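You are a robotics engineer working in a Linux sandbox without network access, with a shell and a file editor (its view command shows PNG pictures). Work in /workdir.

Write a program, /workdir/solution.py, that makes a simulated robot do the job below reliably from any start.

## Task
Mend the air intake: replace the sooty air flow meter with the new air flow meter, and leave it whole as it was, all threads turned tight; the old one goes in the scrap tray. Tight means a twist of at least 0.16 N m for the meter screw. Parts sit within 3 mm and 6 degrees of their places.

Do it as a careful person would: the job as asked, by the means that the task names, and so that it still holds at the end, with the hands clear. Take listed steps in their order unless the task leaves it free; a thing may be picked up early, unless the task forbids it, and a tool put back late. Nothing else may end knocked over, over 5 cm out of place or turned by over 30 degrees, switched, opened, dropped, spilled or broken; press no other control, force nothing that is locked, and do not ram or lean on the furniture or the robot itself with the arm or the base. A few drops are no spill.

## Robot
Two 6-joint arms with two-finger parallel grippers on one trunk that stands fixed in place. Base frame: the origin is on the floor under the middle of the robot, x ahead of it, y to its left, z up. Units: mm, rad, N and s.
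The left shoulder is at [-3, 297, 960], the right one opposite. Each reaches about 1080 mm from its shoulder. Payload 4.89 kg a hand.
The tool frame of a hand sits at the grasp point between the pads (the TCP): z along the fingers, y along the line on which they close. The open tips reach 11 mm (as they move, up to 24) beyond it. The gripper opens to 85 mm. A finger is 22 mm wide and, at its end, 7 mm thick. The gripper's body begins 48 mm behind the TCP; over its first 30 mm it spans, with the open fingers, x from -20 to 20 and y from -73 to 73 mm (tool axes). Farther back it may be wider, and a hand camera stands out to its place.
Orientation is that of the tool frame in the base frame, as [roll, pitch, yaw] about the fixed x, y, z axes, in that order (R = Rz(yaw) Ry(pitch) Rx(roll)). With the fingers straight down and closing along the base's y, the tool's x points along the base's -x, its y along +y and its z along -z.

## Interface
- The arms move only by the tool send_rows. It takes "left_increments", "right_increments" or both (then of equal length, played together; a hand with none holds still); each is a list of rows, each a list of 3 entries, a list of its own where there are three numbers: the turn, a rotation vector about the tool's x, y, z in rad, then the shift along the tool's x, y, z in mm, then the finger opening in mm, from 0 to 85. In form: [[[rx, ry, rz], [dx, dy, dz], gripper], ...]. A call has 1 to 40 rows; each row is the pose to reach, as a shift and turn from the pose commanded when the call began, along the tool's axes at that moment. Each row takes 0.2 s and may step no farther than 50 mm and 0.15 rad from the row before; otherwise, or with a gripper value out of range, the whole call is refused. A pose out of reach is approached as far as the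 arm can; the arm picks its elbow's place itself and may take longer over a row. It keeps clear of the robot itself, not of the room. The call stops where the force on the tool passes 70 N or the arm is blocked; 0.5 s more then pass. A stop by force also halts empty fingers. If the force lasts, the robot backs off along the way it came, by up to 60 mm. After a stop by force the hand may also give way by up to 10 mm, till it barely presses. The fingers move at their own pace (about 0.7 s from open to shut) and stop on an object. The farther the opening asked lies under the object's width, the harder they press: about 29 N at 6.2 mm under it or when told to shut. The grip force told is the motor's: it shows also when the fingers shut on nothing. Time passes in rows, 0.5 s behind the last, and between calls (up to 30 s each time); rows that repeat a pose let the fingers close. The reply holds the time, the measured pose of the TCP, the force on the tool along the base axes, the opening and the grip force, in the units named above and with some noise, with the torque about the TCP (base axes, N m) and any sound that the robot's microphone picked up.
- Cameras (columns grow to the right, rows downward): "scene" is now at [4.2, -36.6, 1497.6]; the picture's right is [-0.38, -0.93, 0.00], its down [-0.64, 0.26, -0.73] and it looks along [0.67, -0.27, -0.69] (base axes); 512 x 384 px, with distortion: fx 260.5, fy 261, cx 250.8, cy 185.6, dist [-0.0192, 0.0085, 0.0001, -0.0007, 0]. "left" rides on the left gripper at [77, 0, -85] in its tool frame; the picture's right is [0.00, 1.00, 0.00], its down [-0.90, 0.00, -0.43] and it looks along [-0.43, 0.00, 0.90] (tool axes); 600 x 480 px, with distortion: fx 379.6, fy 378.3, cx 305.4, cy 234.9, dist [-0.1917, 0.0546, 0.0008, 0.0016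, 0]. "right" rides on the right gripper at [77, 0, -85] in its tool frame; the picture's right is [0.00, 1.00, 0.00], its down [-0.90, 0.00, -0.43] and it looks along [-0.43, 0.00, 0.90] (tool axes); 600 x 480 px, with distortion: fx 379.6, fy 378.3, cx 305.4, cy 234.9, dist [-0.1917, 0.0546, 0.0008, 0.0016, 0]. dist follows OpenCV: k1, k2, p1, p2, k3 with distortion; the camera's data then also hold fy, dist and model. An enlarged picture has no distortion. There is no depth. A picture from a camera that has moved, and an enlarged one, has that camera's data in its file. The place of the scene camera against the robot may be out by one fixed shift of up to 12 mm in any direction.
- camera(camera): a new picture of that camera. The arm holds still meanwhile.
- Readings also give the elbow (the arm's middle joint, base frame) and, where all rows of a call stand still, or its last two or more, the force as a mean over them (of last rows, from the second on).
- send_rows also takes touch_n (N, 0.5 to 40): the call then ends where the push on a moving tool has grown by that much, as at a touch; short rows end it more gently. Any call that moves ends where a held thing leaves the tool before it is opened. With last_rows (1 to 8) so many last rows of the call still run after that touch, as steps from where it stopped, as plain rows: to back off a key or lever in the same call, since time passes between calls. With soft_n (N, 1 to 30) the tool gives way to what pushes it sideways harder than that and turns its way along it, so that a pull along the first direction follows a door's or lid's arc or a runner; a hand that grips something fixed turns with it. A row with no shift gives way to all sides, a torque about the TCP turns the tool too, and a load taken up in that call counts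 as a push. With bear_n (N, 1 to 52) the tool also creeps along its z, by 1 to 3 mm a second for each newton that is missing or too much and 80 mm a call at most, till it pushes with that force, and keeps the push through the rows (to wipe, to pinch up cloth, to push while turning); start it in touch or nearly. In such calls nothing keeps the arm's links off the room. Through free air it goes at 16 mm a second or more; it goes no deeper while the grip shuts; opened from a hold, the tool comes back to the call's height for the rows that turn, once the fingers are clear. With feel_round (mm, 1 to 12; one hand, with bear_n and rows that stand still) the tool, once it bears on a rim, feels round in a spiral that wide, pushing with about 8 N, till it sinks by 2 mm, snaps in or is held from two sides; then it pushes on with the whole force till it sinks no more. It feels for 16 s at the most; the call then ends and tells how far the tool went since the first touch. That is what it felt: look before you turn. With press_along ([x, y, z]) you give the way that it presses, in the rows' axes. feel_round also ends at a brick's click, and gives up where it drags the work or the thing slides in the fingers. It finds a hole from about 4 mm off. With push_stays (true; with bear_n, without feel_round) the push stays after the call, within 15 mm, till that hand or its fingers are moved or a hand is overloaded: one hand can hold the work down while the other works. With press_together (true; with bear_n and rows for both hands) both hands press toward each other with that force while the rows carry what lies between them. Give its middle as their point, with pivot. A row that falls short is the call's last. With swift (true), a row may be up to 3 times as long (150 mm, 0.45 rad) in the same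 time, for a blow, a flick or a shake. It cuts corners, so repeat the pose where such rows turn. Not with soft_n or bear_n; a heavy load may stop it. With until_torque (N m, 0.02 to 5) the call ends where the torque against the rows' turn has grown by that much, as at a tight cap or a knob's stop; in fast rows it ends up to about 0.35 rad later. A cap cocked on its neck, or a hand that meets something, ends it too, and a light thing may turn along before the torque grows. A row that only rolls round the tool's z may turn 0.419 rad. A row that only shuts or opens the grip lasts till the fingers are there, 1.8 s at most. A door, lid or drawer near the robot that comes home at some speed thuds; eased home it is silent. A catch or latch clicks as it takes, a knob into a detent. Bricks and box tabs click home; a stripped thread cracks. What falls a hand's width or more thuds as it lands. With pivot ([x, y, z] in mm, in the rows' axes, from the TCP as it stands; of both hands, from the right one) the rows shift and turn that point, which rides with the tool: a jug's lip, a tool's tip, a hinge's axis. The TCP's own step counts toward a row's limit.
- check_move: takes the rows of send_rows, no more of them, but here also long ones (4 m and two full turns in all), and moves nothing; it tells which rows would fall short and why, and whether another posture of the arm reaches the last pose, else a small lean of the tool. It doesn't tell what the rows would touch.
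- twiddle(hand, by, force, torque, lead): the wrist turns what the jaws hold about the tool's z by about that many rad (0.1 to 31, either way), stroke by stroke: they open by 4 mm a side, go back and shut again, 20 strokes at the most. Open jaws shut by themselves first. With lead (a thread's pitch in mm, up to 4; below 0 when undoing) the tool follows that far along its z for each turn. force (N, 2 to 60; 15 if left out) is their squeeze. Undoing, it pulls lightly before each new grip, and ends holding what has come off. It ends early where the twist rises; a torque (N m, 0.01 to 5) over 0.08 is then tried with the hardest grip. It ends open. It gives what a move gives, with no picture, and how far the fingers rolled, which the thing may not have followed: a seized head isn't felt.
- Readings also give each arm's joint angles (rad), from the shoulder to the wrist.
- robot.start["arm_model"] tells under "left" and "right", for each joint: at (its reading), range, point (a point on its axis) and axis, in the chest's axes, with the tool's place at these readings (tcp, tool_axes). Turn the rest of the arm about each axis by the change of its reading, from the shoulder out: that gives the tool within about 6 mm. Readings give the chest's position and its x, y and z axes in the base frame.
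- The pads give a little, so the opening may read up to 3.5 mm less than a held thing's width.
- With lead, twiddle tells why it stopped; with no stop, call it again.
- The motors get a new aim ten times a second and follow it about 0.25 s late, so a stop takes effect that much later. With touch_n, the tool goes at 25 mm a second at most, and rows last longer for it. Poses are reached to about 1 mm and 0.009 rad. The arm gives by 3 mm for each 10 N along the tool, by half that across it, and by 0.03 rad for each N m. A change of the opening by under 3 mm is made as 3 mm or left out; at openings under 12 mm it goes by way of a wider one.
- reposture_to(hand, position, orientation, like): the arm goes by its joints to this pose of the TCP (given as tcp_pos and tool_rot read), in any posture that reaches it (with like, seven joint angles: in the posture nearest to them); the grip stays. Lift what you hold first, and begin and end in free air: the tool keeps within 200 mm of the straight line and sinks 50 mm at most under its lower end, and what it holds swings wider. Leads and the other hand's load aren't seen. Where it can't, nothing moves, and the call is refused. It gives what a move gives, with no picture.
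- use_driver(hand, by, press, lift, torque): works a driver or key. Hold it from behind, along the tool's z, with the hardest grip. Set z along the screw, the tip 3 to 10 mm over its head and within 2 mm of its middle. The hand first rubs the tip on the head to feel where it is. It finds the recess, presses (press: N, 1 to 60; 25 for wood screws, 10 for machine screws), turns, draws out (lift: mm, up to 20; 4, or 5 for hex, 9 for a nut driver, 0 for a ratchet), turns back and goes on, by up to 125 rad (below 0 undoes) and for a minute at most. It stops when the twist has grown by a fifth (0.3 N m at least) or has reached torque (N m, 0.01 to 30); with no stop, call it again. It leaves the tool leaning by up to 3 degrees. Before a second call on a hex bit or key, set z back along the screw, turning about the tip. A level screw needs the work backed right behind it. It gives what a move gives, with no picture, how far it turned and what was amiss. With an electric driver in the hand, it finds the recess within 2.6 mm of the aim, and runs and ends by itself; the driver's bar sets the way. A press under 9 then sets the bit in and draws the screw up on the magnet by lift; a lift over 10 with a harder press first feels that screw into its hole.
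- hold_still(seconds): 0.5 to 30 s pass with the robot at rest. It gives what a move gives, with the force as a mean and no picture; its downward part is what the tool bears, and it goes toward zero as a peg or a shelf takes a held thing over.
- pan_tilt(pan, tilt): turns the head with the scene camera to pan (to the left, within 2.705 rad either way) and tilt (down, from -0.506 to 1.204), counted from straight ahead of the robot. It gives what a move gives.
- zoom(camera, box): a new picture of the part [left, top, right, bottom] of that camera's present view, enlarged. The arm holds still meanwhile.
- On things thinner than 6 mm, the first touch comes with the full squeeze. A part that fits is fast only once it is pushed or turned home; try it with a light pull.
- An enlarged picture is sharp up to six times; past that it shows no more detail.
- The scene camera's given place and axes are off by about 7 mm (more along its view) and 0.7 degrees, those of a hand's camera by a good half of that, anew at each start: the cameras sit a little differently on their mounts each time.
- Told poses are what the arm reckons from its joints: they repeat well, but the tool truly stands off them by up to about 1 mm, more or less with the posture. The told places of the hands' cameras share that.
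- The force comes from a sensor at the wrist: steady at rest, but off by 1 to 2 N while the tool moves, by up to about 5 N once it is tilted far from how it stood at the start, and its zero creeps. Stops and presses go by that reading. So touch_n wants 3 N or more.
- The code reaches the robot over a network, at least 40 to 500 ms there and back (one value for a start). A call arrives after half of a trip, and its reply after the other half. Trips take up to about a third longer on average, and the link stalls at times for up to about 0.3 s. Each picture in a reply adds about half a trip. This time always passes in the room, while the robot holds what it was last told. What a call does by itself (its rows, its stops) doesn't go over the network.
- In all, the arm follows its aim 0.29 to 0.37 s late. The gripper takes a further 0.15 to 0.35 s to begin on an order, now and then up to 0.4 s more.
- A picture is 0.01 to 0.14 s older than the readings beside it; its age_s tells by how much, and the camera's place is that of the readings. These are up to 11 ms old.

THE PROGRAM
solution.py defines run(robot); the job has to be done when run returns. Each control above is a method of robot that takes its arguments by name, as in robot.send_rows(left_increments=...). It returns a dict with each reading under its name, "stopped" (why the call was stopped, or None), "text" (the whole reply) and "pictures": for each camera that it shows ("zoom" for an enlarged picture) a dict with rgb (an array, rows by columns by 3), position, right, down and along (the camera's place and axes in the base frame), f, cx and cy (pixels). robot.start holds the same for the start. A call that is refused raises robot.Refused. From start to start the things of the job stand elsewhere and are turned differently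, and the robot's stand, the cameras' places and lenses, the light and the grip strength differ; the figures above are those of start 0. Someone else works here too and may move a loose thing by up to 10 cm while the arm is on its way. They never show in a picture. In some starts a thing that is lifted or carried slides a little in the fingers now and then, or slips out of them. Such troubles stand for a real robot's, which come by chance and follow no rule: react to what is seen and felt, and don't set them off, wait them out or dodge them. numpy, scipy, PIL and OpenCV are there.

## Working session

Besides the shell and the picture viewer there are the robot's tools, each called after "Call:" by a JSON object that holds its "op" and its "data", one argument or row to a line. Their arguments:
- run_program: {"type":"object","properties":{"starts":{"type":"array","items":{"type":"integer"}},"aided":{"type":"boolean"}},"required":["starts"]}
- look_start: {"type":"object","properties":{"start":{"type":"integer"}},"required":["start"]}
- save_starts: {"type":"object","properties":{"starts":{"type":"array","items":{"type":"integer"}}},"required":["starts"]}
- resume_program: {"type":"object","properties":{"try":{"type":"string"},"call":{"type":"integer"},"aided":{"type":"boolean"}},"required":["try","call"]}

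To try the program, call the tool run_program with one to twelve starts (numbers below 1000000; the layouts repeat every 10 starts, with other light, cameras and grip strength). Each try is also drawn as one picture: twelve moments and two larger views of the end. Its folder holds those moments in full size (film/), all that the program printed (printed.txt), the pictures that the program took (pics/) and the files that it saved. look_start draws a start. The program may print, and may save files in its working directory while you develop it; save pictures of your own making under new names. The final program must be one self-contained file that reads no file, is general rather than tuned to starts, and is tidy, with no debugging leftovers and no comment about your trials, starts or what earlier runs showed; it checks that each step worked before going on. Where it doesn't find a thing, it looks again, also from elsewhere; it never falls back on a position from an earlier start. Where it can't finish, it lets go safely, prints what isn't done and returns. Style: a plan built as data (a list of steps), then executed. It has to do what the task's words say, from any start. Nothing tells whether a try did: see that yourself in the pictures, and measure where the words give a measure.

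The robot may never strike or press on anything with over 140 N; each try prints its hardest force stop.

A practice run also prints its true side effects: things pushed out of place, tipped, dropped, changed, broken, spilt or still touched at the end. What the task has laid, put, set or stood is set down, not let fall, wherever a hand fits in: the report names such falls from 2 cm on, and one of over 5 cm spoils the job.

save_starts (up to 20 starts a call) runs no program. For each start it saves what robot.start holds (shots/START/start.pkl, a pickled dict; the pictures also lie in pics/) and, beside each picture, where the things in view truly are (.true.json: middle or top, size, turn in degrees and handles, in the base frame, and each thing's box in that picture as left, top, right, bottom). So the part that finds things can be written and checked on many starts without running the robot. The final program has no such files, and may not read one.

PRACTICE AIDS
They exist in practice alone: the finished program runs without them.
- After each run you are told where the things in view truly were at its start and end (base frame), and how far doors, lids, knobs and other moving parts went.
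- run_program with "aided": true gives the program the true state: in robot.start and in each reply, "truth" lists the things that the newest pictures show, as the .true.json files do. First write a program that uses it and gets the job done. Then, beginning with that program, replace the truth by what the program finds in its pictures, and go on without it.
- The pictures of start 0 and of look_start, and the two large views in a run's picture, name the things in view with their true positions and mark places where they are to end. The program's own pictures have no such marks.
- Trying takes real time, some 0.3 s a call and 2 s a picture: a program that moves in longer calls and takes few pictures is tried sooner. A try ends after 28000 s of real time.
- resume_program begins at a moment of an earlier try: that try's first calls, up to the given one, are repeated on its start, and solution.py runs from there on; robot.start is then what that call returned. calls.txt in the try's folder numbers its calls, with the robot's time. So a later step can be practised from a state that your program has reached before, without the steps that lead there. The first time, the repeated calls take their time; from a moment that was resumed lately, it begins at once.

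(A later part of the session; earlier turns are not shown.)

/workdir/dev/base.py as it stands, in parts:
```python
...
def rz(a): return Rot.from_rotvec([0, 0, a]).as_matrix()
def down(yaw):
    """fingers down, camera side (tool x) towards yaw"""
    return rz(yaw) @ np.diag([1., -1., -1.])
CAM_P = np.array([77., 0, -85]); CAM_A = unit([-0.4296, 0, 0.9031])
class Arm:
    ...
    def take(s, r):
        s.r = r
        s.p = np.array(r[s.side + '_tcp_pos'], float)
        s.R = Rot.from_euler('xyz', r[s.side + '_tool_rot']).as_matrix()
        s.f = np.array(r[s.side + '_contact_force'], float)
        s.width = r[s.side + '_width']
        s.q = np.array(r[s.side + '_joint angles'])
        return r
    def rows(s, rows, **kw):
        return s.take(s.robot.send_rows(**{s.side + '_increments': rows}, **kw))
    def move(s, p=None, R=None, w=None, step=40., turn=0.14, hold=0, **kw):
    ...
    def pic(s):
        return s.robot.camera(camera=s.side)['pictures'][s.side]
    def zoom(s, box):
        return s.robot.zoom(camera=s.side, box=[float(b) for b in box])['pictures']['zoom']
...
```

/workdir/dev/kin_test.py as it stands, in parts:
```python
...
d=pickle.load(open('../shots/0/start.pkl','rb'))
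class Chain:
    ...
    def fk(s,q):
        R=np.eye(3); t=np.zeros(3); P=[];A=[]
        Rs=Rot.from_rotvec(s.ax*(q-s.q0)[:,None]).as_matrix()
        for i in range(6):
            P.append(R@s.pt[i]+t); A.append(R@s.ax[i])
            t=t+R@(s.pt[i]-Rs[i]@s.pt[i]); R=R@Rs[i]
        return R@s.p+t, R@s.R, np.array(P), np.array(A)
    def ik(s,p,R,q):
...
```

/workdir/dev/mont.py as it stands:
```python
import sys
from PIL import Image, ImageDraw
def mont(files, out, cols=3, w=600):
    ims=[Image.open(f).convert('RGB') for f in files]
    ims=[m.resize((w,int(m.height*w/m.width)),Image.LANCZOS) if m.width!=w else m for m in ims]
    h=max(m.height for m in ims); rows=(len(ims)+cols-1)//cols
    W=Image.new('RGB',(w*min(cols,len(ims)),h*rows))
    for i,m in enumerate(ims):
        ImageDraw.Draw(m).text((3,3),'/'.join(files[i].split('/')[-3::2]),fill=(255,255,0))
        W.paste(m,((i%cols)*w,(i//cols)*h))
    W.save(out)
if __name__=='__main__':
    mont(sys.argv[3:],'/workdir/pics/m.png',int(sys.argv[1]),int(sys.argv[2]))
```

```bash
cd /workdir/dev && cat > kin2.py <<'EOF'
from kin_test import *
C=Chain(d['arm_model']['right'],np.array([0,0,960.]))
x,y=1107,-209
for a in (-14,-5,5,15,25,35,46):
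  for th in (40,45,50,55,60,65):
    R=down(np.radians(a)+np.pi)@Rot.from_rotvec([0,np.radians(-th),0]).as_matrix()
    o=[]
    for z in (848,912):
        p=np.array([x,y,z])-10*R[:,2]
        q,e=C.ik(p,R,C.q0); o.append((round(e,1),round(q[2],2)))
        if z==848: P=C.fk(q)[2]
    print(a,th,[(float(a),float(b)) for a,b in o],P[3:5].round().tolist())
EOF
python3 kin2.py
```

```text
-14 40 [(345.9, 0.43), (329.8, 0.43)] [[840.0, -312.0, 832.0], [824.0, -186.0, 832.0]]
-14 45 [(301.4, 0.43), (286.9, 0.43)] [[839.0, -307.0, 830.0], [822.0, -181.0, 830.0]]
-14 50 [(3.8, 0.03), (37.6, 0.03)] [[858.0, -300.0, 835.0], [840.0, -174.0, 835.0]]
-14 55 [(0.0, 0.05), (0.0, 0.12)] [[865.0, -293.0, 913.0], [847.0, -168.0, 913.0]]
-14 60 [(0.0, 0.12), (0.0, 0.21)] [[862.0, -290.0, 889.0], [843.0, -164.0, 889.0]]
-14 65 [(15.0, 0.03), (0.0, 0.22)] [[859.0, -286.0, 857.0], [839.0, -161.0, 857.0]]
-5 40 [(285.3, 0.43), (246.9, 0.33)] [[847.0, -332.0, 863.0], [834.0, -206.0, 863.0]]
-5 45 [(7.5, 0.03), (120.9, 0.29)] [[872.0, -327.0, 952.0], [858.0, -201.0, 952.0]]
-5 50 [(0.0, 0.27), (0.0, 0.26)] [[864.0, -325.0, 934.0], [850.0, -199.0, 934.0]]
-5 55 [(0.0, 0.34), (0.0, 0.36)] [[858.0, -324.0, 911.0], [844.0, -197.0, 911.0]]
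-5 60 [(0.0, 0.37), (0.0, 0.41)] [[854.0, -322.0, 888.0], [839.0, -196.0, 888.0]]
-5 65 [(0.0, 0.36), (0.0, 0.43)] [[851.0, -320.0, 864.0], [837.0, -194.0, 864.0]]
5 40 [(9.3, 0.03), (253.8, 0.43)] [[874.0, -355.0, 976.0], [865.0, -229.0, 976.0]]
5 45 [(0.0, 0.26), (0.0, 0.21)] [[868.0, -356.0, 955.0], [859.0, -229.0, 955.0]]
5 50 [(0.0, 0.38), (0.0, 0.38)] [[859.0, -357.0, 933.0], [850.0, -230.0, 933.0]]
5 55 [(0.0, 0.45), (0.0, 0.46)] [[853.0, -358.0, 910.0], [844.0, -231.0, 910.0]]
5 60 [(0.0, 0.47), (0.0, 0.51)] [[848.0, -358.0, 887.0], [840.0, -231.0, 887.0]]
5 65 [(0.0, 0.47), (0.0, 0.52)] [[846.0, -358.0, 864.0], [837.0, -232.0, 864.0]]
15 40 [(105.2, 0.18), (175.7, 0.43)] [[872.0, -381.0, 979.0], [867.0, -254.0, 979.0]]
15 45 [(0.0, 0.29), (0.0, 0.25)] [[868.0, -385.0, 956.0], [863.0, -258.0, 956.0]]
15 50 [(0.0, 0.41), (0.0, 0.4)] [[859.0, -388.0, 934.0], [855.0, -261.0, 934.0]]
15 55 [(0.0, 0.47), (0.0, 0.48)] [[853.0, -391.0, 911.0], [849.0, -264.0, 911.0]]
15 60 [(0.0, 0.5), (0.0, 0.53)] [[848.0, -394.0, 888.0], [845.0, -267.0, 888.0]]
15 65 [(0.0, 0.5), (0.0, 0.55)] [[846.0, -396.0, 864.0], [843.0, -269.0, 864.0]]
25 40 [(173.9, 0.43), (208.8, 0.31)] [[858.0, -405.0, 968.0], [856.0, -278.0, 968.0]]
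25 45 [(0.0, 0.23), (0.0, 0.17)] [[872.0, -412.0, 959.0], [871.0, -285.0, 959.0]]
25 50 [(0.0, 0.36), (0.0, 0.35)] [[863.0, -417.0, 936.0], [864.0, -290.0, 936.0]]
25 55 [(0.0, 0.43), (0.0, 0.44)] [[857.0, -423.0, 913.0], [858.0, -296.0, 913.0]]
25 60 [(0.0, 0.46), (0.0, 0.49)] [[853.0, -427.0, 890.0], [855.0, -300.0, 890.0]]
25 65 [(0.0, 0.45), (0.0, 0.5)] [[851.0, -431.0, 866.0], [854.0, -304.0, 866.0]]
35 40 [(295.3, 0.43), (102.2, 0.03)] [[852.0, -427.0, 866.0], [854.0, -300.0, 866.0]]
35 45 [(2.8, 0.03), (15.7, 0.06)] [[874.0, -436.0, 898.0], [878.0, -309.0, 898.0]]
35 50 [(0.0, 0.22), (0.0, 0.2)] [[871.0, -444.0, 941.0], [876.0, -317.0, 941.0]]
35 55 [(0.0, 0.31), (0.0, 0.32)] [[866.0, -451.0, 917.0], [872.0, -324.0, 917.0]]
35 60 [(0.0, 0.33), (0.0, 0.37)] [[862.0, -458.0, 893.0], [869.0, -331.0, 893.0]]
35 65 [(0.0, 0.31), (0.0, 0.38)] [[861.0, -464.0, 868.0], [869.0, -337.0, 868.0]]
46 40 [(342.1, 0.43), (362.9, 0.43)] [[852.0, -447.0, 865.0], [857.0, -320.0, 865.0]]
46 45 [(318.2, 0.43), (20.6, 0.03)] [[848.0, -457.0, 838.0], [855.0, -330.0, 838.0]]
46 50 [(275.9, 0.43), (284.1, 0.43)] [[847.0, -467.0, 835.0], [855.0, -340.0, 835.0]]
46 55 [(15.8, 0.07), (122.3, 0.09)] [[874.0, -478.0, 925.0], [884.0, -351.0, 925.0]]
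46 60 [(4.5, 0.03), (113.0, 0.25)] [[852.0, -484.0, 769.0], [863.0, -358.0, 769.0]]
46 65 [(7.5, 0.03), (135.3, 0.4)] [[846.0, -491.0, 748.0], [858.0, -364.0, 748.0]]
```

```bash
cd /workdir/dev && cat >> base.py <<'EOF'
def tilted(yaw, tilt):
    """fingers point down and outward towards yaw (deg); camera on the near side / below"""
    return down(np.radians(yaw) + np.pi) @ Rot.from_rotvec([0, -np.radians(tilt), 0]).as_matrix()
def tilted_up(yaw, tilt):
    """same with the camera on the far side / above"""
    return tilted(yaw, tilt) @ rz(np.pi)
def show(A, tag):
    r = A.r
    extra = {k: v for k, v in r.items() if k not in ('text', 'pictures', 'truth', 'arm_model', 'clock') and not k.startswith(('left_', 'right_', 'chest', 'head', 'left joints', 'right joints')) and v is not None}
    print(f"[{r['clock']}] {tag}: {A.side} p={A.p} rpy={np.degrees(r[A.side+'_tool_rot']).round(1)} f={A.f} m={r[A.side+'_moment']} w={A.width} g={r[A.side+'_finger_force']}", extra)
def aim(A, target, half):
    c = A.p + A.R @ CAM_P
    d = A.R.T @ (np.array(target) - c)
    x = d[1] / (d @ CAM_A); y = d @ np.array([-0.9031, 0, -0.4296]) / (d @ CAM_A)
    k = 1 - .1917 * (x * x + y * y) + .0546 * (x * x + y * y) ** 2
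    u, v = 305 + 380 * x * k, 235 + 380 * y * k; h = 380 * half / (d @ CAM_A)
    return A.zoom([max(0, u - h), max(0, v - h * .8), min(600, u + h), min(480, v + h * .8)])
def tell(robot, cam, *names):
    for t in robot.camera(camera=cam).get('truth', []):
        if t['name'] in names: print('   truth', t)
EOF
cat > e4.py <<'EOF'
def run(robot):
    L, R = Arm(robot, 'left'), Arm(robot, 'right')
    H = np.array([520., 20, 0])
    yawL = -45
    aL = np.array([np.cos(np.radians(yawL)), np.sin(np.radians(yawL)), 0])
    L.move(H + [0, 0, 1000] - 130 * aL, tilted_up(yawL, 0) @ rz(0.01), w=40); show(L, 'prep')
    L.move(H + [0, 0, 940] - 130 * aL, tilted_up(yawL, 90)); show(L, 'prep'); print(L.q)
    D = np.array([1010., -366, 848])
    Rg = tilted(-27, 25)
    g = D - 10 * Rg[:, 2]
    R.move([g[0] - 60, g[1], 1000], Rg, w=55); show(R, 'above')
    R.move(g - 60 * Rg[:, 2]); R.pic()
    R.move(g, step=10); R.move(g); show(R, 'at')
    R.move(w=0, hold=3); show(R, 'shut'); R.pic()
    R.move(R.p + [0, 0, 70], step=8); show(R, 'lift'); tell(robot, 'scene', 'green screwdriver', 'tool stand')
    R.move(R.p + [-100, 0, 60]); show(R, 'lift')
    # handle point to H, z=1005 -> blade 902..958
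    Rh = tilted(45, 25)
    R.move(H + [0, 0, 1005] - 10 * Rh[:, 2], Rh); R.move(H + [0, 0, 1005] - 10 * Rh[:, 2], Rh); show(R, 'at H')
    R.pic(); L.pic(); tell(robot, 'left', 'green screwdriver')
    L.move(H + [0, 0, 943] - 8 * aL, step=20); L.move(H + [0, 0, 943] - 8 * aL); show(L, 'at blade'); L.pic()
    L.move(w=0, hold=3); show(L, 'shut'); R.take(L.r); show(R, '')
    R.move(w=50, hold=3); show(R, 'open'); tell(robot, 'left', 'green screwdriver')
    Rv = tilted(45 - 0, 0)
    R.move(H + [0, 0, 1060], Rv); R.pic()
    R.move(H + [0, 0, 1005], Rv, step=10); R.move(H + [0, 0, 1005], Rv); show(R, 'at'); L.pic()
    R.move(w=0, hold=3); show(R, 'shut'); L.take(R.r); show(L, '')
    L.move(w=40, hold=3); R.take(L.r); show(R, 'free'); L.move(L.p - 40 * aL); tell(robot, 'left', 'green screwdriver'); R.pic()
    robot.camera(camera='scene')
EOF
cat base.py e4.py > ../solution.py
```

```text
(no output)
```

Call:
{"op": "run_program", "data": {
  "starts": [5],
  "aided": true
}}

```text
start 5: the program ran to its end; ended at 54 s after 34 calls; force stops 0; side effects: meter driver is still touched; picture: runs/006_start5/film.png
truly, at the start (base frame, mm): new air flow meter middle [517.0, -116.0, 757.0], turned -26.0 degrees; meter screw middle [799.0, -248.0, 837.0], turned -45.0 degrees; meter screw middle [822.0, -294.0, 837.0], turned -45.0 degrees; sooty air flow meter middle [816.0, -265.0, 822.0], turned -45.0 degrees; scrap tray top [902.0, -478.0, 744.0], turned -45.0 degrees; meter stand middle [626.0, -110.0, 765.0], turned -45.0 degrees
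truly, at the end (base frame, mm): new air flow meter middle [517.0, -116.0, 757.0], turned -26.0 degrees; sooty air flow meter middle [816.0, -265.0, 822.0], turned -45.0 degrees; scrap tray top [902.0, -478.0, 744.0], turned -45.0 degrees; green screwdriver middle [520.0, 20.0, 963.0], turned 45.0 degrees; meter stand middle [626.0, -110.0, 765.0], turned -45.0 degrees
 m=[-0.13, -0.15, 0.03] w=55.2 g=0.1 {}
[16.9] at: right p=[1006.5 -364.7  857.4] rpy=[179.8  24.9 152.9] f=[-1.2  0.4 -0.1] m=[-0.12, -0.18, 0.03] w=55.2 g=0.0 {}
[19.4] shut: right p=[1006.8 -363.8  857.9] rpy=[179.8  24.9 152.9] f=[-1.4  0.6  0.5] m=[-0.16, -0.22, 0.03] w=26.9 g=39.3 {}
[22.6] lift: right p=[1006.9 -364.   927.4] rpy=[179.8  24.9 152.9] f=[-1.4  0.4 -0.4] m=[-0.09, -0.2, 0.03] w=26.9 g=39.5 {}
   truth {'name': 'green screwdriver', 'centre': [1010.0, -365.0, 878.0], 'size': [31.0, 27.0, 126.0], 'yaw': -27.0, 'tilt': 1, 'foot_top_z': [814.0, 941.0]}
   truth {'name': 'tool stand', 'centre': [1001.0, -384.0, 770.0], 'size': [90.0, 100.0, 60.0], 'yaw': -27.0, 'tilt': 0, 'foot_top_z': [740.0, 800.0]}
[24.5] lift: right p=[ 906.6 -364.4  986.3] rpy=[179.8  24.9 152.9] f=[-1.3  0.7 -0.4] m=[-0.14, -0.17, 0.01] w=26.9 g=39.8 {}
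[29.9] at H: right p=[ 517.4   16.8 1013.5] rpy=[-179.9   24.9 -134.9] f=[-0.1  0.4  0. ] m=[-0.11, -0.04, -0.02] w=26.9 g=40.3 {}
   truth {'name': 'green screwdriver', 'centre': [521.0, 20.0, 964.0], 'size': [31.0, 27.0, 126.0], 'yaw': 45.0, 'tilt': 1, 'foot_top_z': [901.0, 1027.0]}
[34.8] at blade: left p=[514.4  25.8 942.2] rpy=[-179.   -79.8  -45.9] f=[-0.4 -4.9 -4.3] m=[-0.28, -0.53, 0.78] w=39.9 g=0.0 {}
[37.6] shut: left p=[514.6  25.9 942.2] rpy=[-179.9  -79.7  -45. ] f=[ 0.1 -4.4 -4. ] m=[-0.32, -0.43, 0.85] w=5.7 g=37.9 {}
[37.6] : right p=[ 517.3   16.7 1013.6] rpy=[-179.9   25.  -134.9] f=[-0.8 -0.4 -0.1] m=[-0.07, -0.08, -0.06] w=26.9 g=39.3 {}
[39.8] open: right p=[ 517.3   16.7 1013.6] rpy=[-179.9   25.  -134.9] f=[ 0.  -0.3  0.5] m=[-0.01, -0.03, 0.0] w=50.0 g=0.1 {}
   truth {'name': 'green screwdriver', 'centre': [520.0, 20.0, 964.0], 'size': [31.0, 27.0, 126.0], 'yaw': 45.0, 'tilt': 1, 'foot_top_z': [901.0, 1027.0]}
[45.7] at: right p=[ 519.    19.5 1004.5] rpy=[ 1.798e+02  1.000e-01 -1.351e+02] f=[-0.2  0.2  0.8] m=[-0.01, -0.05, 0.01] w=49.6 g=0.1 {}
[48.5] shut: right p=[ 519.2   19.3 1004.7] rpy=[-1.800e+02  1.000e-01 -1.351e+02] f=[ 0.3 -0.5  1.2] m=[-0.19, -0.24, 0.0] w=26.9 g=39.9 {}
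[48.5] : left p=[514.2  26.  942. ] rpy=[-179.   -79.7  -45.9] f=[-1.1 -4.5 -4.5] m=[-0.12, -0.41, 0.8] w=5.7 g=37.7 {}
[50.9] free: right p=[ 519.1   19.5 1004.4] rpy=[ 1.798e+02  1.000e-01 -1.351e+02] f=[-0.1  0.1  0.9] m=[-0.01, -0.02, 0.01] w=26.9 g=39.6 {}
   truth {'name': 'green screwdriver', 'centre': [520.0, 20.0, 963.0], 'size': [31.0, 27.0, 126.0], 'yaw': 45.0, 'tilt': 1, 'foot_top_z': [900.0, 1027.0]}
```

```bash
cd /workdir/runs/006_start5/; head -5 printed.txt | cut -c1-300; cd pics; ls *.png; python3 /workdir/dev/mont.py 4 480 $(ls *.png | grep -v ^000)
```

```text
[4.2] prep: left p=[ 428.2  111.2 1000. ] rpy=[ 1.799e+02  1.000e-01 -4.560e+01] f=[ 0.4 -0.5  0.5] m=[0.08, 0.04, 0.0] w=39.9 g=0.1 {}
[7.7] prep: left p=[428.4 112.7 947.4] rpy=[-179.2  -79.7  -45.7] f=[-0.3 -4.8 -4.2] m=[-0.29, -0.54, 0.78] w=39.9 g=0.1 {'left hand out of reach, approached as far as the arm can': 'row 11 (row 11: joint 4 at its end (1 is at the shoulder); short by 2.0 mm and 0.052 rad)'}
[0.028 0.756 0.    2.677 4.76  0.831 2.972]
[11.5] above: right p=[ 946.  -363.4 1000.9] rpy=[179.9  24.7 152.9] f=[-1.   0.5  0.2] m=[-0.13, -0.15, 0.03] w=55.2 g=0.1 {}
[16.9] at: right p=[1006.5 -364.7  857.4] rpy=[179.8  24.9 152.9] f=[-1.2  0.4 -0.1] m=[-0.12, -0.18, 0.03] w=55.2 g=0.0 {}
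000_left.png
000_right.png
000_scene.png
007_right.png
012_right.png
014_scene.png
019_right.png
020_left.png
021_left.png
025_left.png
029_left.png
031_right.png
035_left.png
040_left.png
041_right.png
042_scene.png
```

View /workdir/pics/m.png

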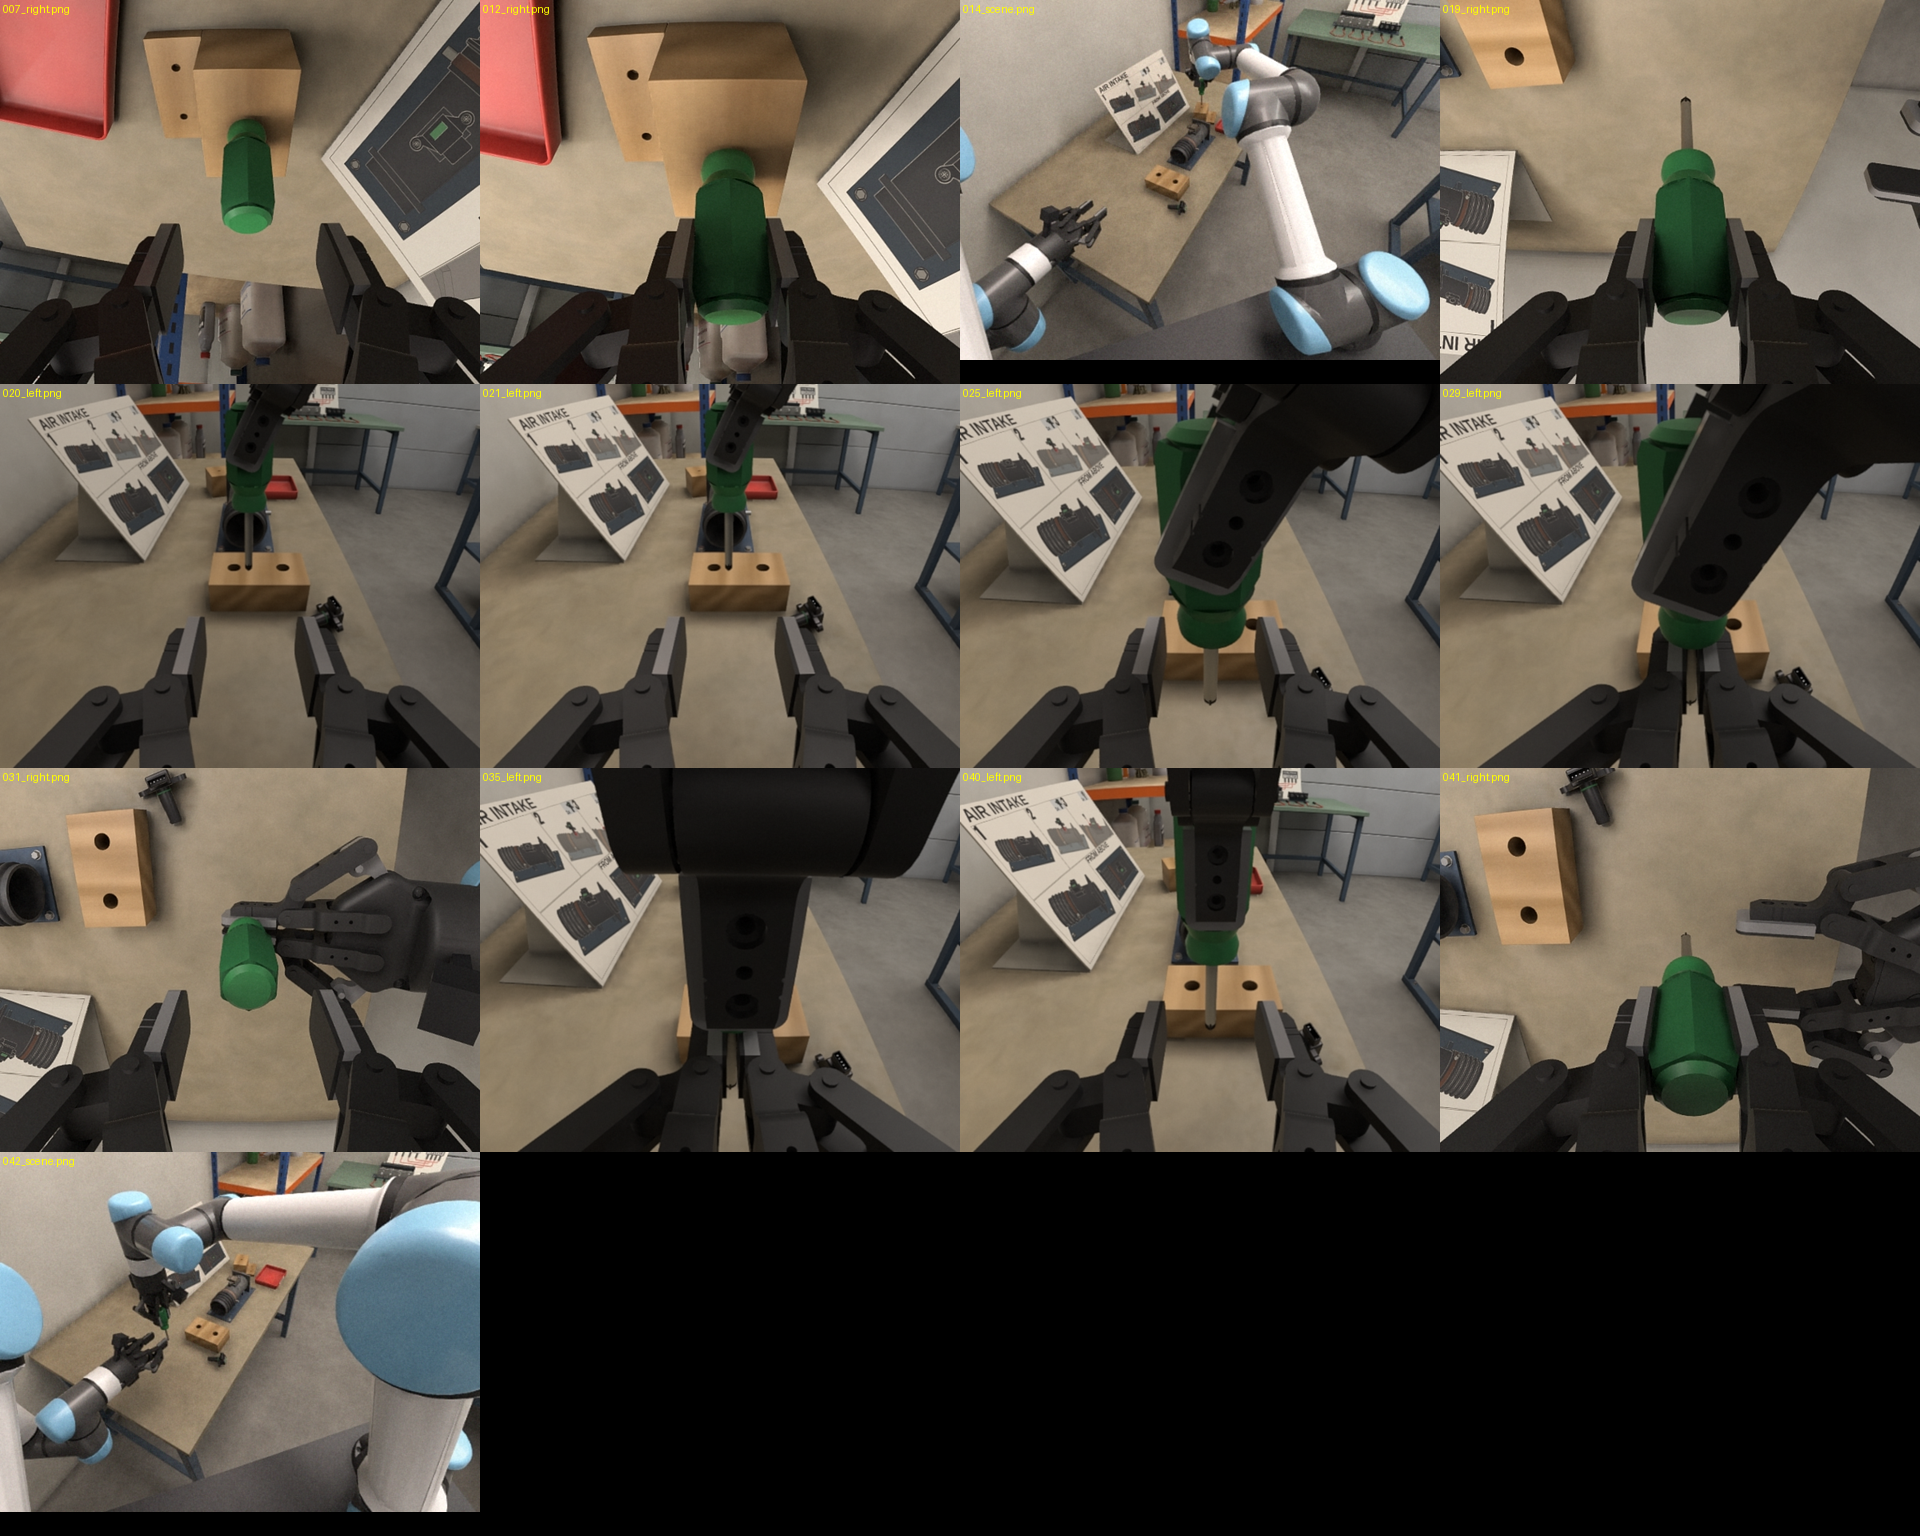

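```bash
cd /workdir/dev && cat > e5.py <<'EOF'
def run(robot):
    L, R = Arm(robot, 'left'), Arm(robot, 'right'); R.open = 0; L.open = 40
    L.move(L.p + [-60, 100, 50])
    Rv = tilted(45, 0)
    for S in ([799, -247.7], [822, -293.7]):
        R.move([S[0], S[1], 990], Rv); show(R, 'above')
        goal = np.array([S[0], S[1], 845 + 104.4 + 6])
        for i in range(4):
            R.move(goal, Rv, step=10); print('   err', (R.p - goal).round(2), Rot.from_matrix(R.R @ Rv.T).as_rotvec().round(4))
        aim(R, [S[0], S[1], 845], 25)
        for i in range(3):
            r = R.take(robot.use_driver(hand='right', by=-80, press=10, lift=4)); show(R, 'undo')
            print([l for l in r['text'].split('\n') if not l.startswith(('left', 'right_', 'chest', 'head'))])
            aim(R, [S[0], S[1], 845], 25)
            tell(robot, 'right', 'meter screw', 'green screwdriver')
            break
        R.move(R.p + [0, 0, 25], step=5); aim(R, [S[0], S[1], 845], 25)
EOF
cat base.py e5.py > ../solution.py
```

```text
(no output)
```

Call:
{"op": "resume_program", "data": {
  "try": "runs/006_start5",
  "call": 34,
  "aided": true
}}

```text
start 5: the program ran to its end; ended at 202 s after 23 calls; force stops 0; side effects: meter driver is still touched; picture: runs/007_start5/film.png
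truly, at the start (base frame, mm): new air flow meter middle [517.0, -116.0, 757.0], turned -26.0 degrees; meter screw middle [799.0, -248.0, 837.0], turned -45.0 degrees; meter screw middle [822.0, -294.0, 837.0], turned -45.0 degrees; sooty air flow meter middle [816.0, -265.0, 822.0], turned -45.0 degrees; scrap tray top [902.0, -478.0, 744.0], turned -45.0 degrees; meter stand middle [626.0, -110.0, 765.0], turned -45.0 degrees
truly, at the end (base frame, mm): new air flow meter middle [517.0, -116.0, 757.0], turned -26.0 degrees; meter screw middle [822.0, -294.0, 839.0], turned 45.0 degrees; sooty air flow meter middle [816.0, -265.0, 822.0], turned -45.0 degrees; scrap tray top [902.0, -478.0, 744.0], turned -45.0 degrees; green screwdriver middle [821.0, -294.0, 937.0], turned 132.0 degrees; tool stand middle [1001.0, -384.0, 770.0], turned -27.0 degrees; scrap tray middle [902.0, -478.0, 752.0], turned -45.0 degrees; leaflet middle [1043.0, -117.0, 873.0], turned -47.0 degrees; meter stand middle [626.0, -110.0, 765.0], turned -45.0 degrees
[58.3] above: right p=[ 799.8 -246.4  991.5] rpy=[-1.798e+02 -1.000e-01 -1.350e+02] f=[-0.2 -0.1  0.5] m=[-0.01, -0.06, -0.01] w=26.9 g=39.6 {}
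   err [ 0.1 -0.4  0.6] [-0.004  -0.0011 -0.0018]
   err [ 0.2 -0.1 -1. ] [0.0054 0.0026 0.0052]
   err [ 0.2 -0.1  0.1] [0.0025 0.0025 0.0052]
   err [ 0.  -0.1 -0.1] [ 0.001  -0.0061 -0.0028]
[130.5] undo: right p=[ 798.7 -248.4  953.1] rpy=[179.9  -0.2 -33.7] f=[ 0.1  0.3 -0.3] m=[-0.05, -0.01, -0.01] w=26.9 g=39.5 {'turned': -14.521}
['clock: 130.5', 'turned: -14.521']
   truth {'name': 'meter screw', 'centre': [799.0, -248.0, 839.0], 'size': [9.0, 9.0, 15.0], 'yaw': 61.0, 'tilt': 0, 'foot_top_z': [832.0, 847.0]}
   truth {'name': 'meter screw', 'centre': [822.0, -294.0, 837.0], 'size': [9.0, 9.0, 15.0], 'yaw': -45.0, 'tilt': 0, 'foot_top_z': [830.0, 845.0]}
   truth {'name': 'green screwdriver', 'centre': [799.0, -248.0, 912.0], 'size': [31.0, 27.0, 126.0], 'yaw': 146.0, 'tilt': 0, 'foot_top_z': [849.0, 975.0]}
[137.3] above: right p=[ 822.5 -293.6  989.7] rpy=[ 1.800e+02 -1.000e-01 -1.349e+02] f=[-0.2  0.  -0.4] m=[0.0, -0.03, -0.03] w=26.9 g=39.6 {}
   err [0.5 0.  0.6] [-0.001   0.0018  0.0022]
   err [-0.6  0.3 -0.5] [-0.001   0.0018  0.0022]
   err [ 0.4 -0.1  0.4] [-0.001   0.0018 -0.0068]
   err [-0.8 -0.9  0. ] [ 0.0038 -0.0061  0.0002]
[198.7] undo: right p=[ 821.1 -294.1  952.4] rpy=[-179.9   -0.3  -48.4] f=[-0.1  0.1 -0.3] m=[-0.05, -0.03, -0.02] w=26.9 g=40.1 {'turned': -14.172}
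['clock: 198.7', 'turned: -14.172']
   truth {'name': 'meter screw', 'centre': [822.0, -294.0, 839.0], 'size': [9.0, 9.0, 15.0], 'yaw': 45.0, 'tilt': 0, 'foot_top_z': [832.0, 847.0]}
   truth {'name': 'green screwdriver', 'centre': [821.0, -293.0, 912.0], 'size': [31.0, 27.0, 126.0], 'yaw': 132.0, 'tilt': 0, 'foot_top_z': [849.0, 975.0]}
```

```bash
cd /workdir/runs/007_start5/; cat calls.txt | tail -25; cd pics; python3 /workdir/dev/mont.py 3 400 $(ls *zoom.png)
cd /workdir/dev; cat > e6.py <<'EOF'
import time
def run(robot):
    L, R = Arm(robot, 'left'), Arm(robot, 'right'); R.open = 0; L.open = 40
    Rv = tilted(45, 0)
    for S in ([822, -293.7],):
        goal = np.array([S[0], S[1], 847 + 104.4 + 6])
        R.move(goal, Rv, step=10); R.move(goal, Rv, step=10)
        for i in range(5):
            t = time.time()
            r = R.take(robot.use_driver(hand='right', by=-80, press=10, lift=4)); show(R, 'undo'); print('real', time.time() - t)
            print([l for l in r['text'].split('\n') if not l.startswith(('left', 'right_', 'chest', 'head'))])
            aim(R, [S[0], S[1], 848], 20)
            tell(robot, 'right', 'meter screw', 'green screwdriver')
            R.move(R.p + [0, 0, 3])
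        R.move(R.p + [0, 0, 25], step=5); aim(R, [S[0], S[1], 848], 20)
EOF
cat base.py e6.py > ../solution.py
```

```text
33 53.0 s camera
34 53.4 s camera
35 55.4 s send_rows
36 58.3 s send_rows
37 60.1 s send_rows
38 61.2 s send_rows
39 62.4 s send_rows
40 63.6 s send_rows
41 63.9 s zoom
42 130.5 s use_driver
43 130.8 s zoom
44 131.2 s camera
45 133.4 s send_rows
46 133.7 s zoom
47 137.3 s send_rows
48 139.1 s send_rows
49 140.3 s send_rows
50 141.5 s send_rows
51 142.7 s send_rows
52 143.0 s zoom
53 198.7 s use_driver
54 199.0 s zoom
55 199.5 s camera
56 201.6 s send_rows
57 201.8 s zoom
```

View /workdir/pics/m.png

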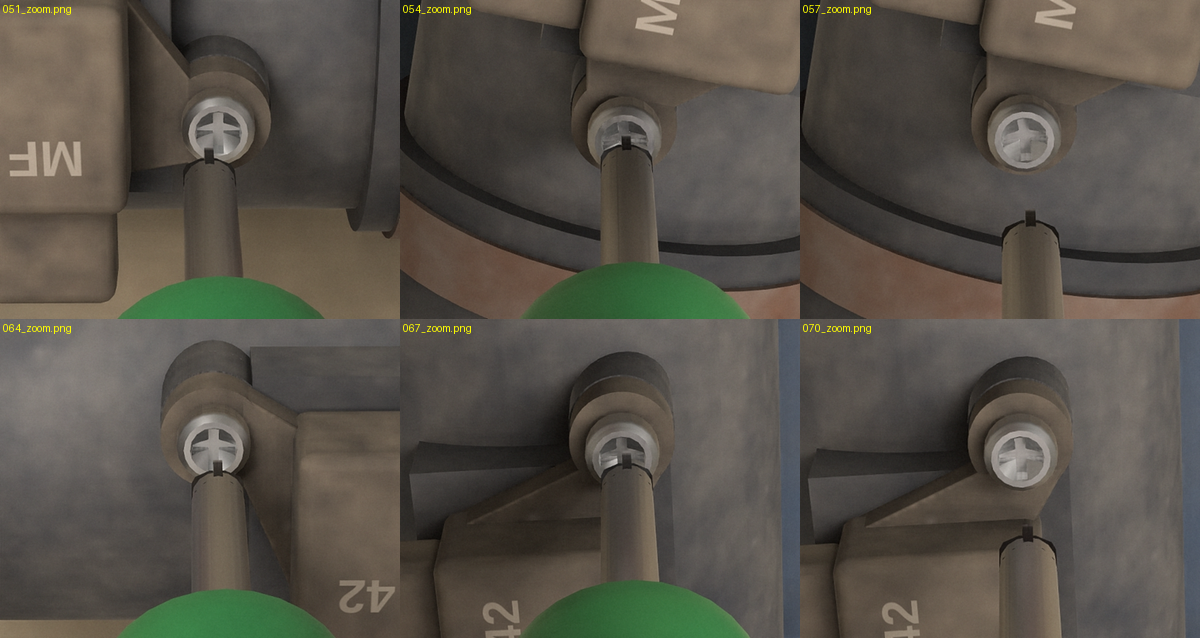

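Call:
{"op": "resume_program", "data": {
  "try": "runs/007_start5",
  "call": 57,
  "aided": true
}}

```text
start 5: the program ran to its end; ended at 500 s after 24 calls; force stops 0; side effects: meter driver is still touched; picture: runs/008_start5/film.png
truly, at the start (base frame, mm): new air flow meter middle [517.0, -116.0, 757.0], turned -26.0 degrees; meter screw middle [799.0, -248.0, 837.0], turned -45.0 degrees; meter screw middle [822.0, -294.0, 837.0], turned -45.0 degrees; sooty air flow meter middle [816.0, -265.0, 822.0], turned -45.0 degrees; scrap tray top [902.0, -478.0, 744.0], turned -45.0 degrees; meter stand middle [626.0, -110.0, 765.0], turned -45.0 degrees
truly, at the end (base frame, mm): new air flow meter middle [517.0, -116.0, 757.0], turned -26.0 degrees; meter screw middle [799.0, -248.0, 839.0], turned 61.0 degrees; meter screw middle [822.0, -294.0, 842.0], turned -41.0 degrees; sooty air flow meter middle [816.0, -265.0, 822.0], turned -45.0 degrees; scrap tray top [902.0, -478.0, 744.0], turned -45.0 degrees; green screwdriver middle [821.0, -293.0, 942.0], turned 139.0 degrees; tool stand middle [1001.0, -384.0, 770.0], turned -27.0 degrees; scrap tray middle [902.0, -478.0, 752.0], turned -45.0 degrees; leaflet middle [1043.0, -117.0, 873.0], turned -47.0 degrees; meter stand middle [626.0, -110.0, 765.0], turned -45.0 degrees
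ruth {'name': 'meter screw', 'centre': [822.0, -294.0, 840.0], 'size': [9.0, 9.0, 15.0], 'yaw': 138.0, 'tilt': 0, 'foot_top_z': [833.0, 848.0]}
   truth {'name': 'green screwdriver', 'centre': [822.0, -294.0, 914.0], 'size': [31.0, 27.0, 126.0], 'yaw': 139.0, 'tilt': 1, 'foot_top_z': [850.0, 977.0]}
[317.1] undo: right p=[ 821.5 -294.4  954.6] rpy=[-179.9   -0.5  -46.1] f=[-0.6 -0.3 -0.8] m=[0.05, -0.09, -0.03] w=26.9 g=39.7 {'turned': -2.967}
real 73.22553992271423
['clock: 317.1', 'turned: -2.967']
   truth {'name': 'meter screw', 'centre': [822.0, -294.0, 841.0], 'size': [9.0, 9.0, 15.0], 'yaw': -138.0, 'tilt': 0, 'foot_top_z': [834.0, 849.0]}
   truth {'name': 'green screwdriver', 'centre': [822.0, -294.0, 914.0], 'size': [31.0, 27.0, 126.0], 'yaw': 134.0, 'tilt': 1, 'foot_top_z': [851.0, 977.0]}
[372.4] undo: right p=[ 820.8 -294.1  956.2] rpy=[-179.8   -0.5  -41.6] f=[-0.1 -0.4 -0.7] m=[0.06, -0.01, -0.03] w=26.9 g=39.2 {'turned': -3.142}
real 71.17010378837585
['clock: 372.4', 'turned: -3.142']
   truth {'name': 'meter screw', 'centre': [822.0, -294.0, 842.0], 'size': [9.0, 9.0, 15.0], 'yaw': -48.0, 'tilt': 0, 'foot_top_z': [835.0, 850.0]}
   truth {'name': 'green screwdriver', 'centre': [821.0, -293.0, 915.0], 'size': [31.0, 27.0, 126.0], 'yaw': 138.0, 'tilt': 1, 'foot_top_z': [852.0, 978.0]}
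[434.5] undo: right p=[ 821.3 -294.   955.8] rpy=[-179.9   -0.2  -46.5] f=[-0.3  0.   0. ] m=[0.01, -0.08, -0.02] w=26.9 g=40.1 {'stopped': 'it comes no further out', 'turned': -9.442}
real 71.51601552963257
['clock: 434.5', 'turned: -9.442', 'stopped: it comes no further out']
   truth {'name': 'meter screw', 'centre': [822.0, -294.0, 842.0], 'size': [9.0, 9.0, 15.0], 'yaw': -47.0, 'tilt': 0, 'foot_top_z': [835.0, 850.0]}
   truth {'name': 'green screwdriver', 'centre': [822.0, -293.0, 915.0], 'size': [31.0, 27.0, 126.0], 'yaw': 133.0, 'tilt': 0, 'foot_top_z': [852.0, 978.0]}
[495.5] undo: right p=[ 821.  -294.1  955.2] rpy=[-1.798e+02 -1.000e-01 -4.100e+01] f=[-0.5  0.1 -0.1] m=[0.0, -0.09, -0.02] w=26.9 g=39.8 {'stopped': 'it comes no further out', 'turned': -9.617}
real 73.3289680480957
['clock: 495.5', 'turned: -9.617', 'stopped: it comes no further out']
   truth {'name': 'meter screw', 'centre': [822.0, -294.0, 842.0], 'size': [9.0, 9.0, 15.0], 'yaw': -41.0, 'tilt': 0, 'foot_top_z': [835.0, 850.0]}
   truth {'name': 'green screwdriver', 'centre': [821.0, -293.0, 914.0], 'size': [31.0, 27.0, 126.0], 'yaw': 139.0, 'tilt': 0, 'foot_top_z': [851.0, 978.0]}
```

```bash
cd /workdir/dev; cat > e7.py <<'EOF'
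import time
def run(robot):
    L, R = Arm(robot, 'left'), Arm(robot, 'right'); R.open = 0; L.open = 40
    def rel(d, rv=(0, 0, 0), n=1, **kw):
        p0, R0 = R.p, R.R
        R.rows([[list(map(float, rv)), list(map(float, d)), 0]] * n, **kw)
        print('cmd', d, rv, n, '-> moved', (R0.T @ (R.p - p0)).round(2), Rot.from_matrix(R0.T @ R.R).as_rotvec().round(4))
    for i in range(3): rel((0, 0, 0))
    for d in (.1, .1, .2, .2, .3, -.3, .5, -.5, 1, -1, 2, -2, 5, -5): rel((d, 0, 0))
    for d in (.3, -.3, .3, -.3): rel((0, d, 0), n=3)
    for d in (.002, -.002, .01, -.01): rel((0, 0, 0), (d, 0, 0))
    for d in (.3, -.3, .3, -.3): rel((0, d, 0), touch_n=5)
    S = [799, -247.7]
    print(R.q)
    Rv = R.R @ rz(0)
    Rv = down(np.arctan2(R.R[1, 0], R.R[0, 0])) @ rz(2.3 - R.q[6])
    R.move([S[0], S[1], 975], Rv); print(R.q)
    goal = np.array([S[0], S[1], 847 + 104.4 + 2]); R.move(goal, Rv, step=10); R.move(goal, Rv)
    z = lambda a, dz: [[0, 0, float(a)], [0, 0, float(dz)], 0]
    for k in range(7):
        t = time.time()
        R.rows([z(0, 0)] * 2, bear_n=6); show(R, 'bear')
        R.rows([z(-a, 0) for a in np.linspace(0, 1.5 * np.pi, 13)[1:]] + [z(-1.5 * np.pi, 0)] * 2, bear_n=8); show(R, 'turned')
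        R.rows([z(0.03, 0), z(.03, -7), z(.03, -7)] + [z(a, -7) for a in np.linspace(0.03, 1.5 * np.pi + .03, 13)[1:]] + [z(1.5 * np.pi + .03, -7), z(1.5 * np.pi + .03, -3)]); show(R, 'back'); print('real', time.time() - t)
        tell(robot, 'right', 'meter screw')
EOF
cat base.py e7.py > ../solution.py
```

```text
(no output)
```

Call:
{"op": "resume_program", "data": {
  "try": "runs/008_start5",
  "call": 81,
  "aided": true
}}

```text
start 5: the program ran to its end; ended at 611 s after 60 calls; force stops 0; side effects: meter driver is still touched; picture: runs/009_start5/film.png
truly, at the start (base frame, mm): new air flow meter middle [517.0, -116.0, 757.0], turned -26.0 degrees; meter screw middle [799.0, -248.0, 837.0], turned -45.0 degrees; meter screw middle [822.0, -294.0, 837.0], turned -45.0 degrees; sooty air flow meter middle [816.0, -265.0, 822.0], turned -45.0 degrees; scrap tray top [902.0, -478.0, 744.0], turned -45.0 degrees; meter stand middle [626.0, -110.0, 765.0], turned -45.0 degrees
truly, at the end (base frame, mm): new air flow meter middle [517.0, -116.0, 757.0], turned -26.0 degrees; meter screw middle [799.0, -248.0, 839.0], turned 61.0 degrees; meter screw middle [822.0, -294.0, 842.0], turned -41.0 degrees; sooty air flow meter middle [816.0, -265.0, 822.0], turned -45.0 degrees; scrap tray top [902.0, -478.0, 744.0], turned -45.0 degrees; green screwdriver middle [812.0, -272.0, 916.0], turned -105.0 degrees; tool stand middle [1001.0, -384.0, 770.0], turned -27.0 degrees; leaflet middle [1043.0, -117.0, 873.0], turned -47.0 degrees; scrap tray middle [902.0, -478.0, 752.0], turned -45.0 degrees; meter stand middle [626.0, -110.0, 765.0], turned -45.0 degrees
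 rpy=[179.6   0.3  79.9] f=[-0.3 -0.4  0.9] m=[0.04, -0.08, 0.0] w=26.9 g=40.3 {}
real 12.384732723236084
   truth {'name': 'meter screw', 'centre': [799.0, -248.0, 839.0], 'size': [9.0, 9.0, 15.0], 'yaw': 61.0, 'tilt': 0, 'foot_top_z': [832.0, 847.0]}
   truth {'name': 'meter screw', 'centre': [822.0, -294.0, 842.0], 'size': [9.0, 9.0, 15.0], 'yaw': -41.0, 'tilt': 0, 'foot_top_z': [835.0, 850.0]}
[580.9] bear: right p=[ 811.4 -271.4  956.8] rpy=[179.6   0.3  80. ] f=[-0.5 -0.3  4.1] m=[0.01, -0.01, 0.0] w=26.9 g=39.8 {}
[585.1] turned: right p=[ 811.9 -271.9  956.9] rpy=[179.9  -0.3 -10.4] f=[-0.4  0.3  6.4] m=[-0.01, -0.01, 0.0] w=26.9 g=40.0 {}
[589.4] back: right p=[ 811.9 -271.7  956.9] rpy=[179.7   0.3  78.2] f=[0.3 0.3 0.6] m=[-0.07, 0.01, -0.04] w=26.9 g=39.6 {}
real 15.30382490158081
   truth {'name': 'meter screw', 'centre': [799.0, -248.0, 839.0], 'size': [9.0, 9.0, 15.0], 'yaw': 61.0, 'tilt': 0, 'foot_top_z': [832.0, 847.0]}
   truth {'name': 'meter screw', 'centre': [822.0, -294.0, 842.0], 'size': [9.0, 9.0, 15.0], 'yaw': -41.0, 'tilt': 0, 'foot_top_z': [835.0, 850.0]}
[591.2] bear: right p=[ 811.8 -271.7  956.9] rpy=[179.7   0.3  78.2] f=[-0.1  0.5  4.2] m=[-0.08, 0.06, -0.03] w=26.9 g=40.0 {}
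[595.5] turned: right p=[ 811.8 -272.   956.9] rpy=[-180.    -0.3  -12. ] f=[-0.3  0.5  7.8] m=[0.0, -0.01, 0.0] w=26.9 g=39.7 {}
[599.8] back: right p=[ 811.5 -272.1  956.9] rpy=[179.8   0.2  76.4] f=[-0.3 -0.1  3. ] m=[0.01, 0.01, 0.0] w=26.9 g=39.9 {}
real 13.46268892288208
   truth {'name': 'meter screw', 'centre': [799.0, -248.0, 839.0], 'size': [9.0, 9.0, 15.0], 'yaw': 61.0, 'tilt': 0, 'foot_top_z': [832.0, 847.0]}
   truth {'name': 'meter screw', 'centre': [822.0, -294.0, 842.0], 'size': [9.0, 9.0, 15.0], 'yaw': -41.0, 'tilt': 0, 'foot_top_z': [835.0, 850.0]}
[601.6] bear: right p=[ 811.4 -272.   956.9] rpy=[179.8   0.2  76.4] f=[-0.7 -0.1  5.3] m=[0.0, -0.05, 0.0] w=26.9 g=39.6 {}
[605.9] turned: right p=[ 811.8 -271.7  956.9] rpy=[179.8  -0.2 -13.7] f=[-1.2  0.   7. ] m=[0.0, 0.02, -0.02] w=26.9 g=39.8 {}
[610.4] back: right p=[ 811.4 -271.4  956.7] rpy=[179.6   0.3  74.6] f=[-0.7 -0.1  1.6] m=[-0.01, -0.07, -0.01] w=26.9 g=39.8 {}
real 14.87946629524231
   truth {'name': 'meter screw', 'centre': [799.0, -248.0, 839.0], 'size': [9.0, 9.0, 15.0], 'yaw': 61.0, 'tilt': 0, 'foot_top_z': [832.0, 847.0]}
   truth {'name': 'meter screw', 'centre': [822.0, -294.0, 842.0], 'size': [9.0, 9.0, 15.0], 'yaw': -41.0, 'tilt': 0, 'foot_top_z': [835.0, 850.0]}
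```

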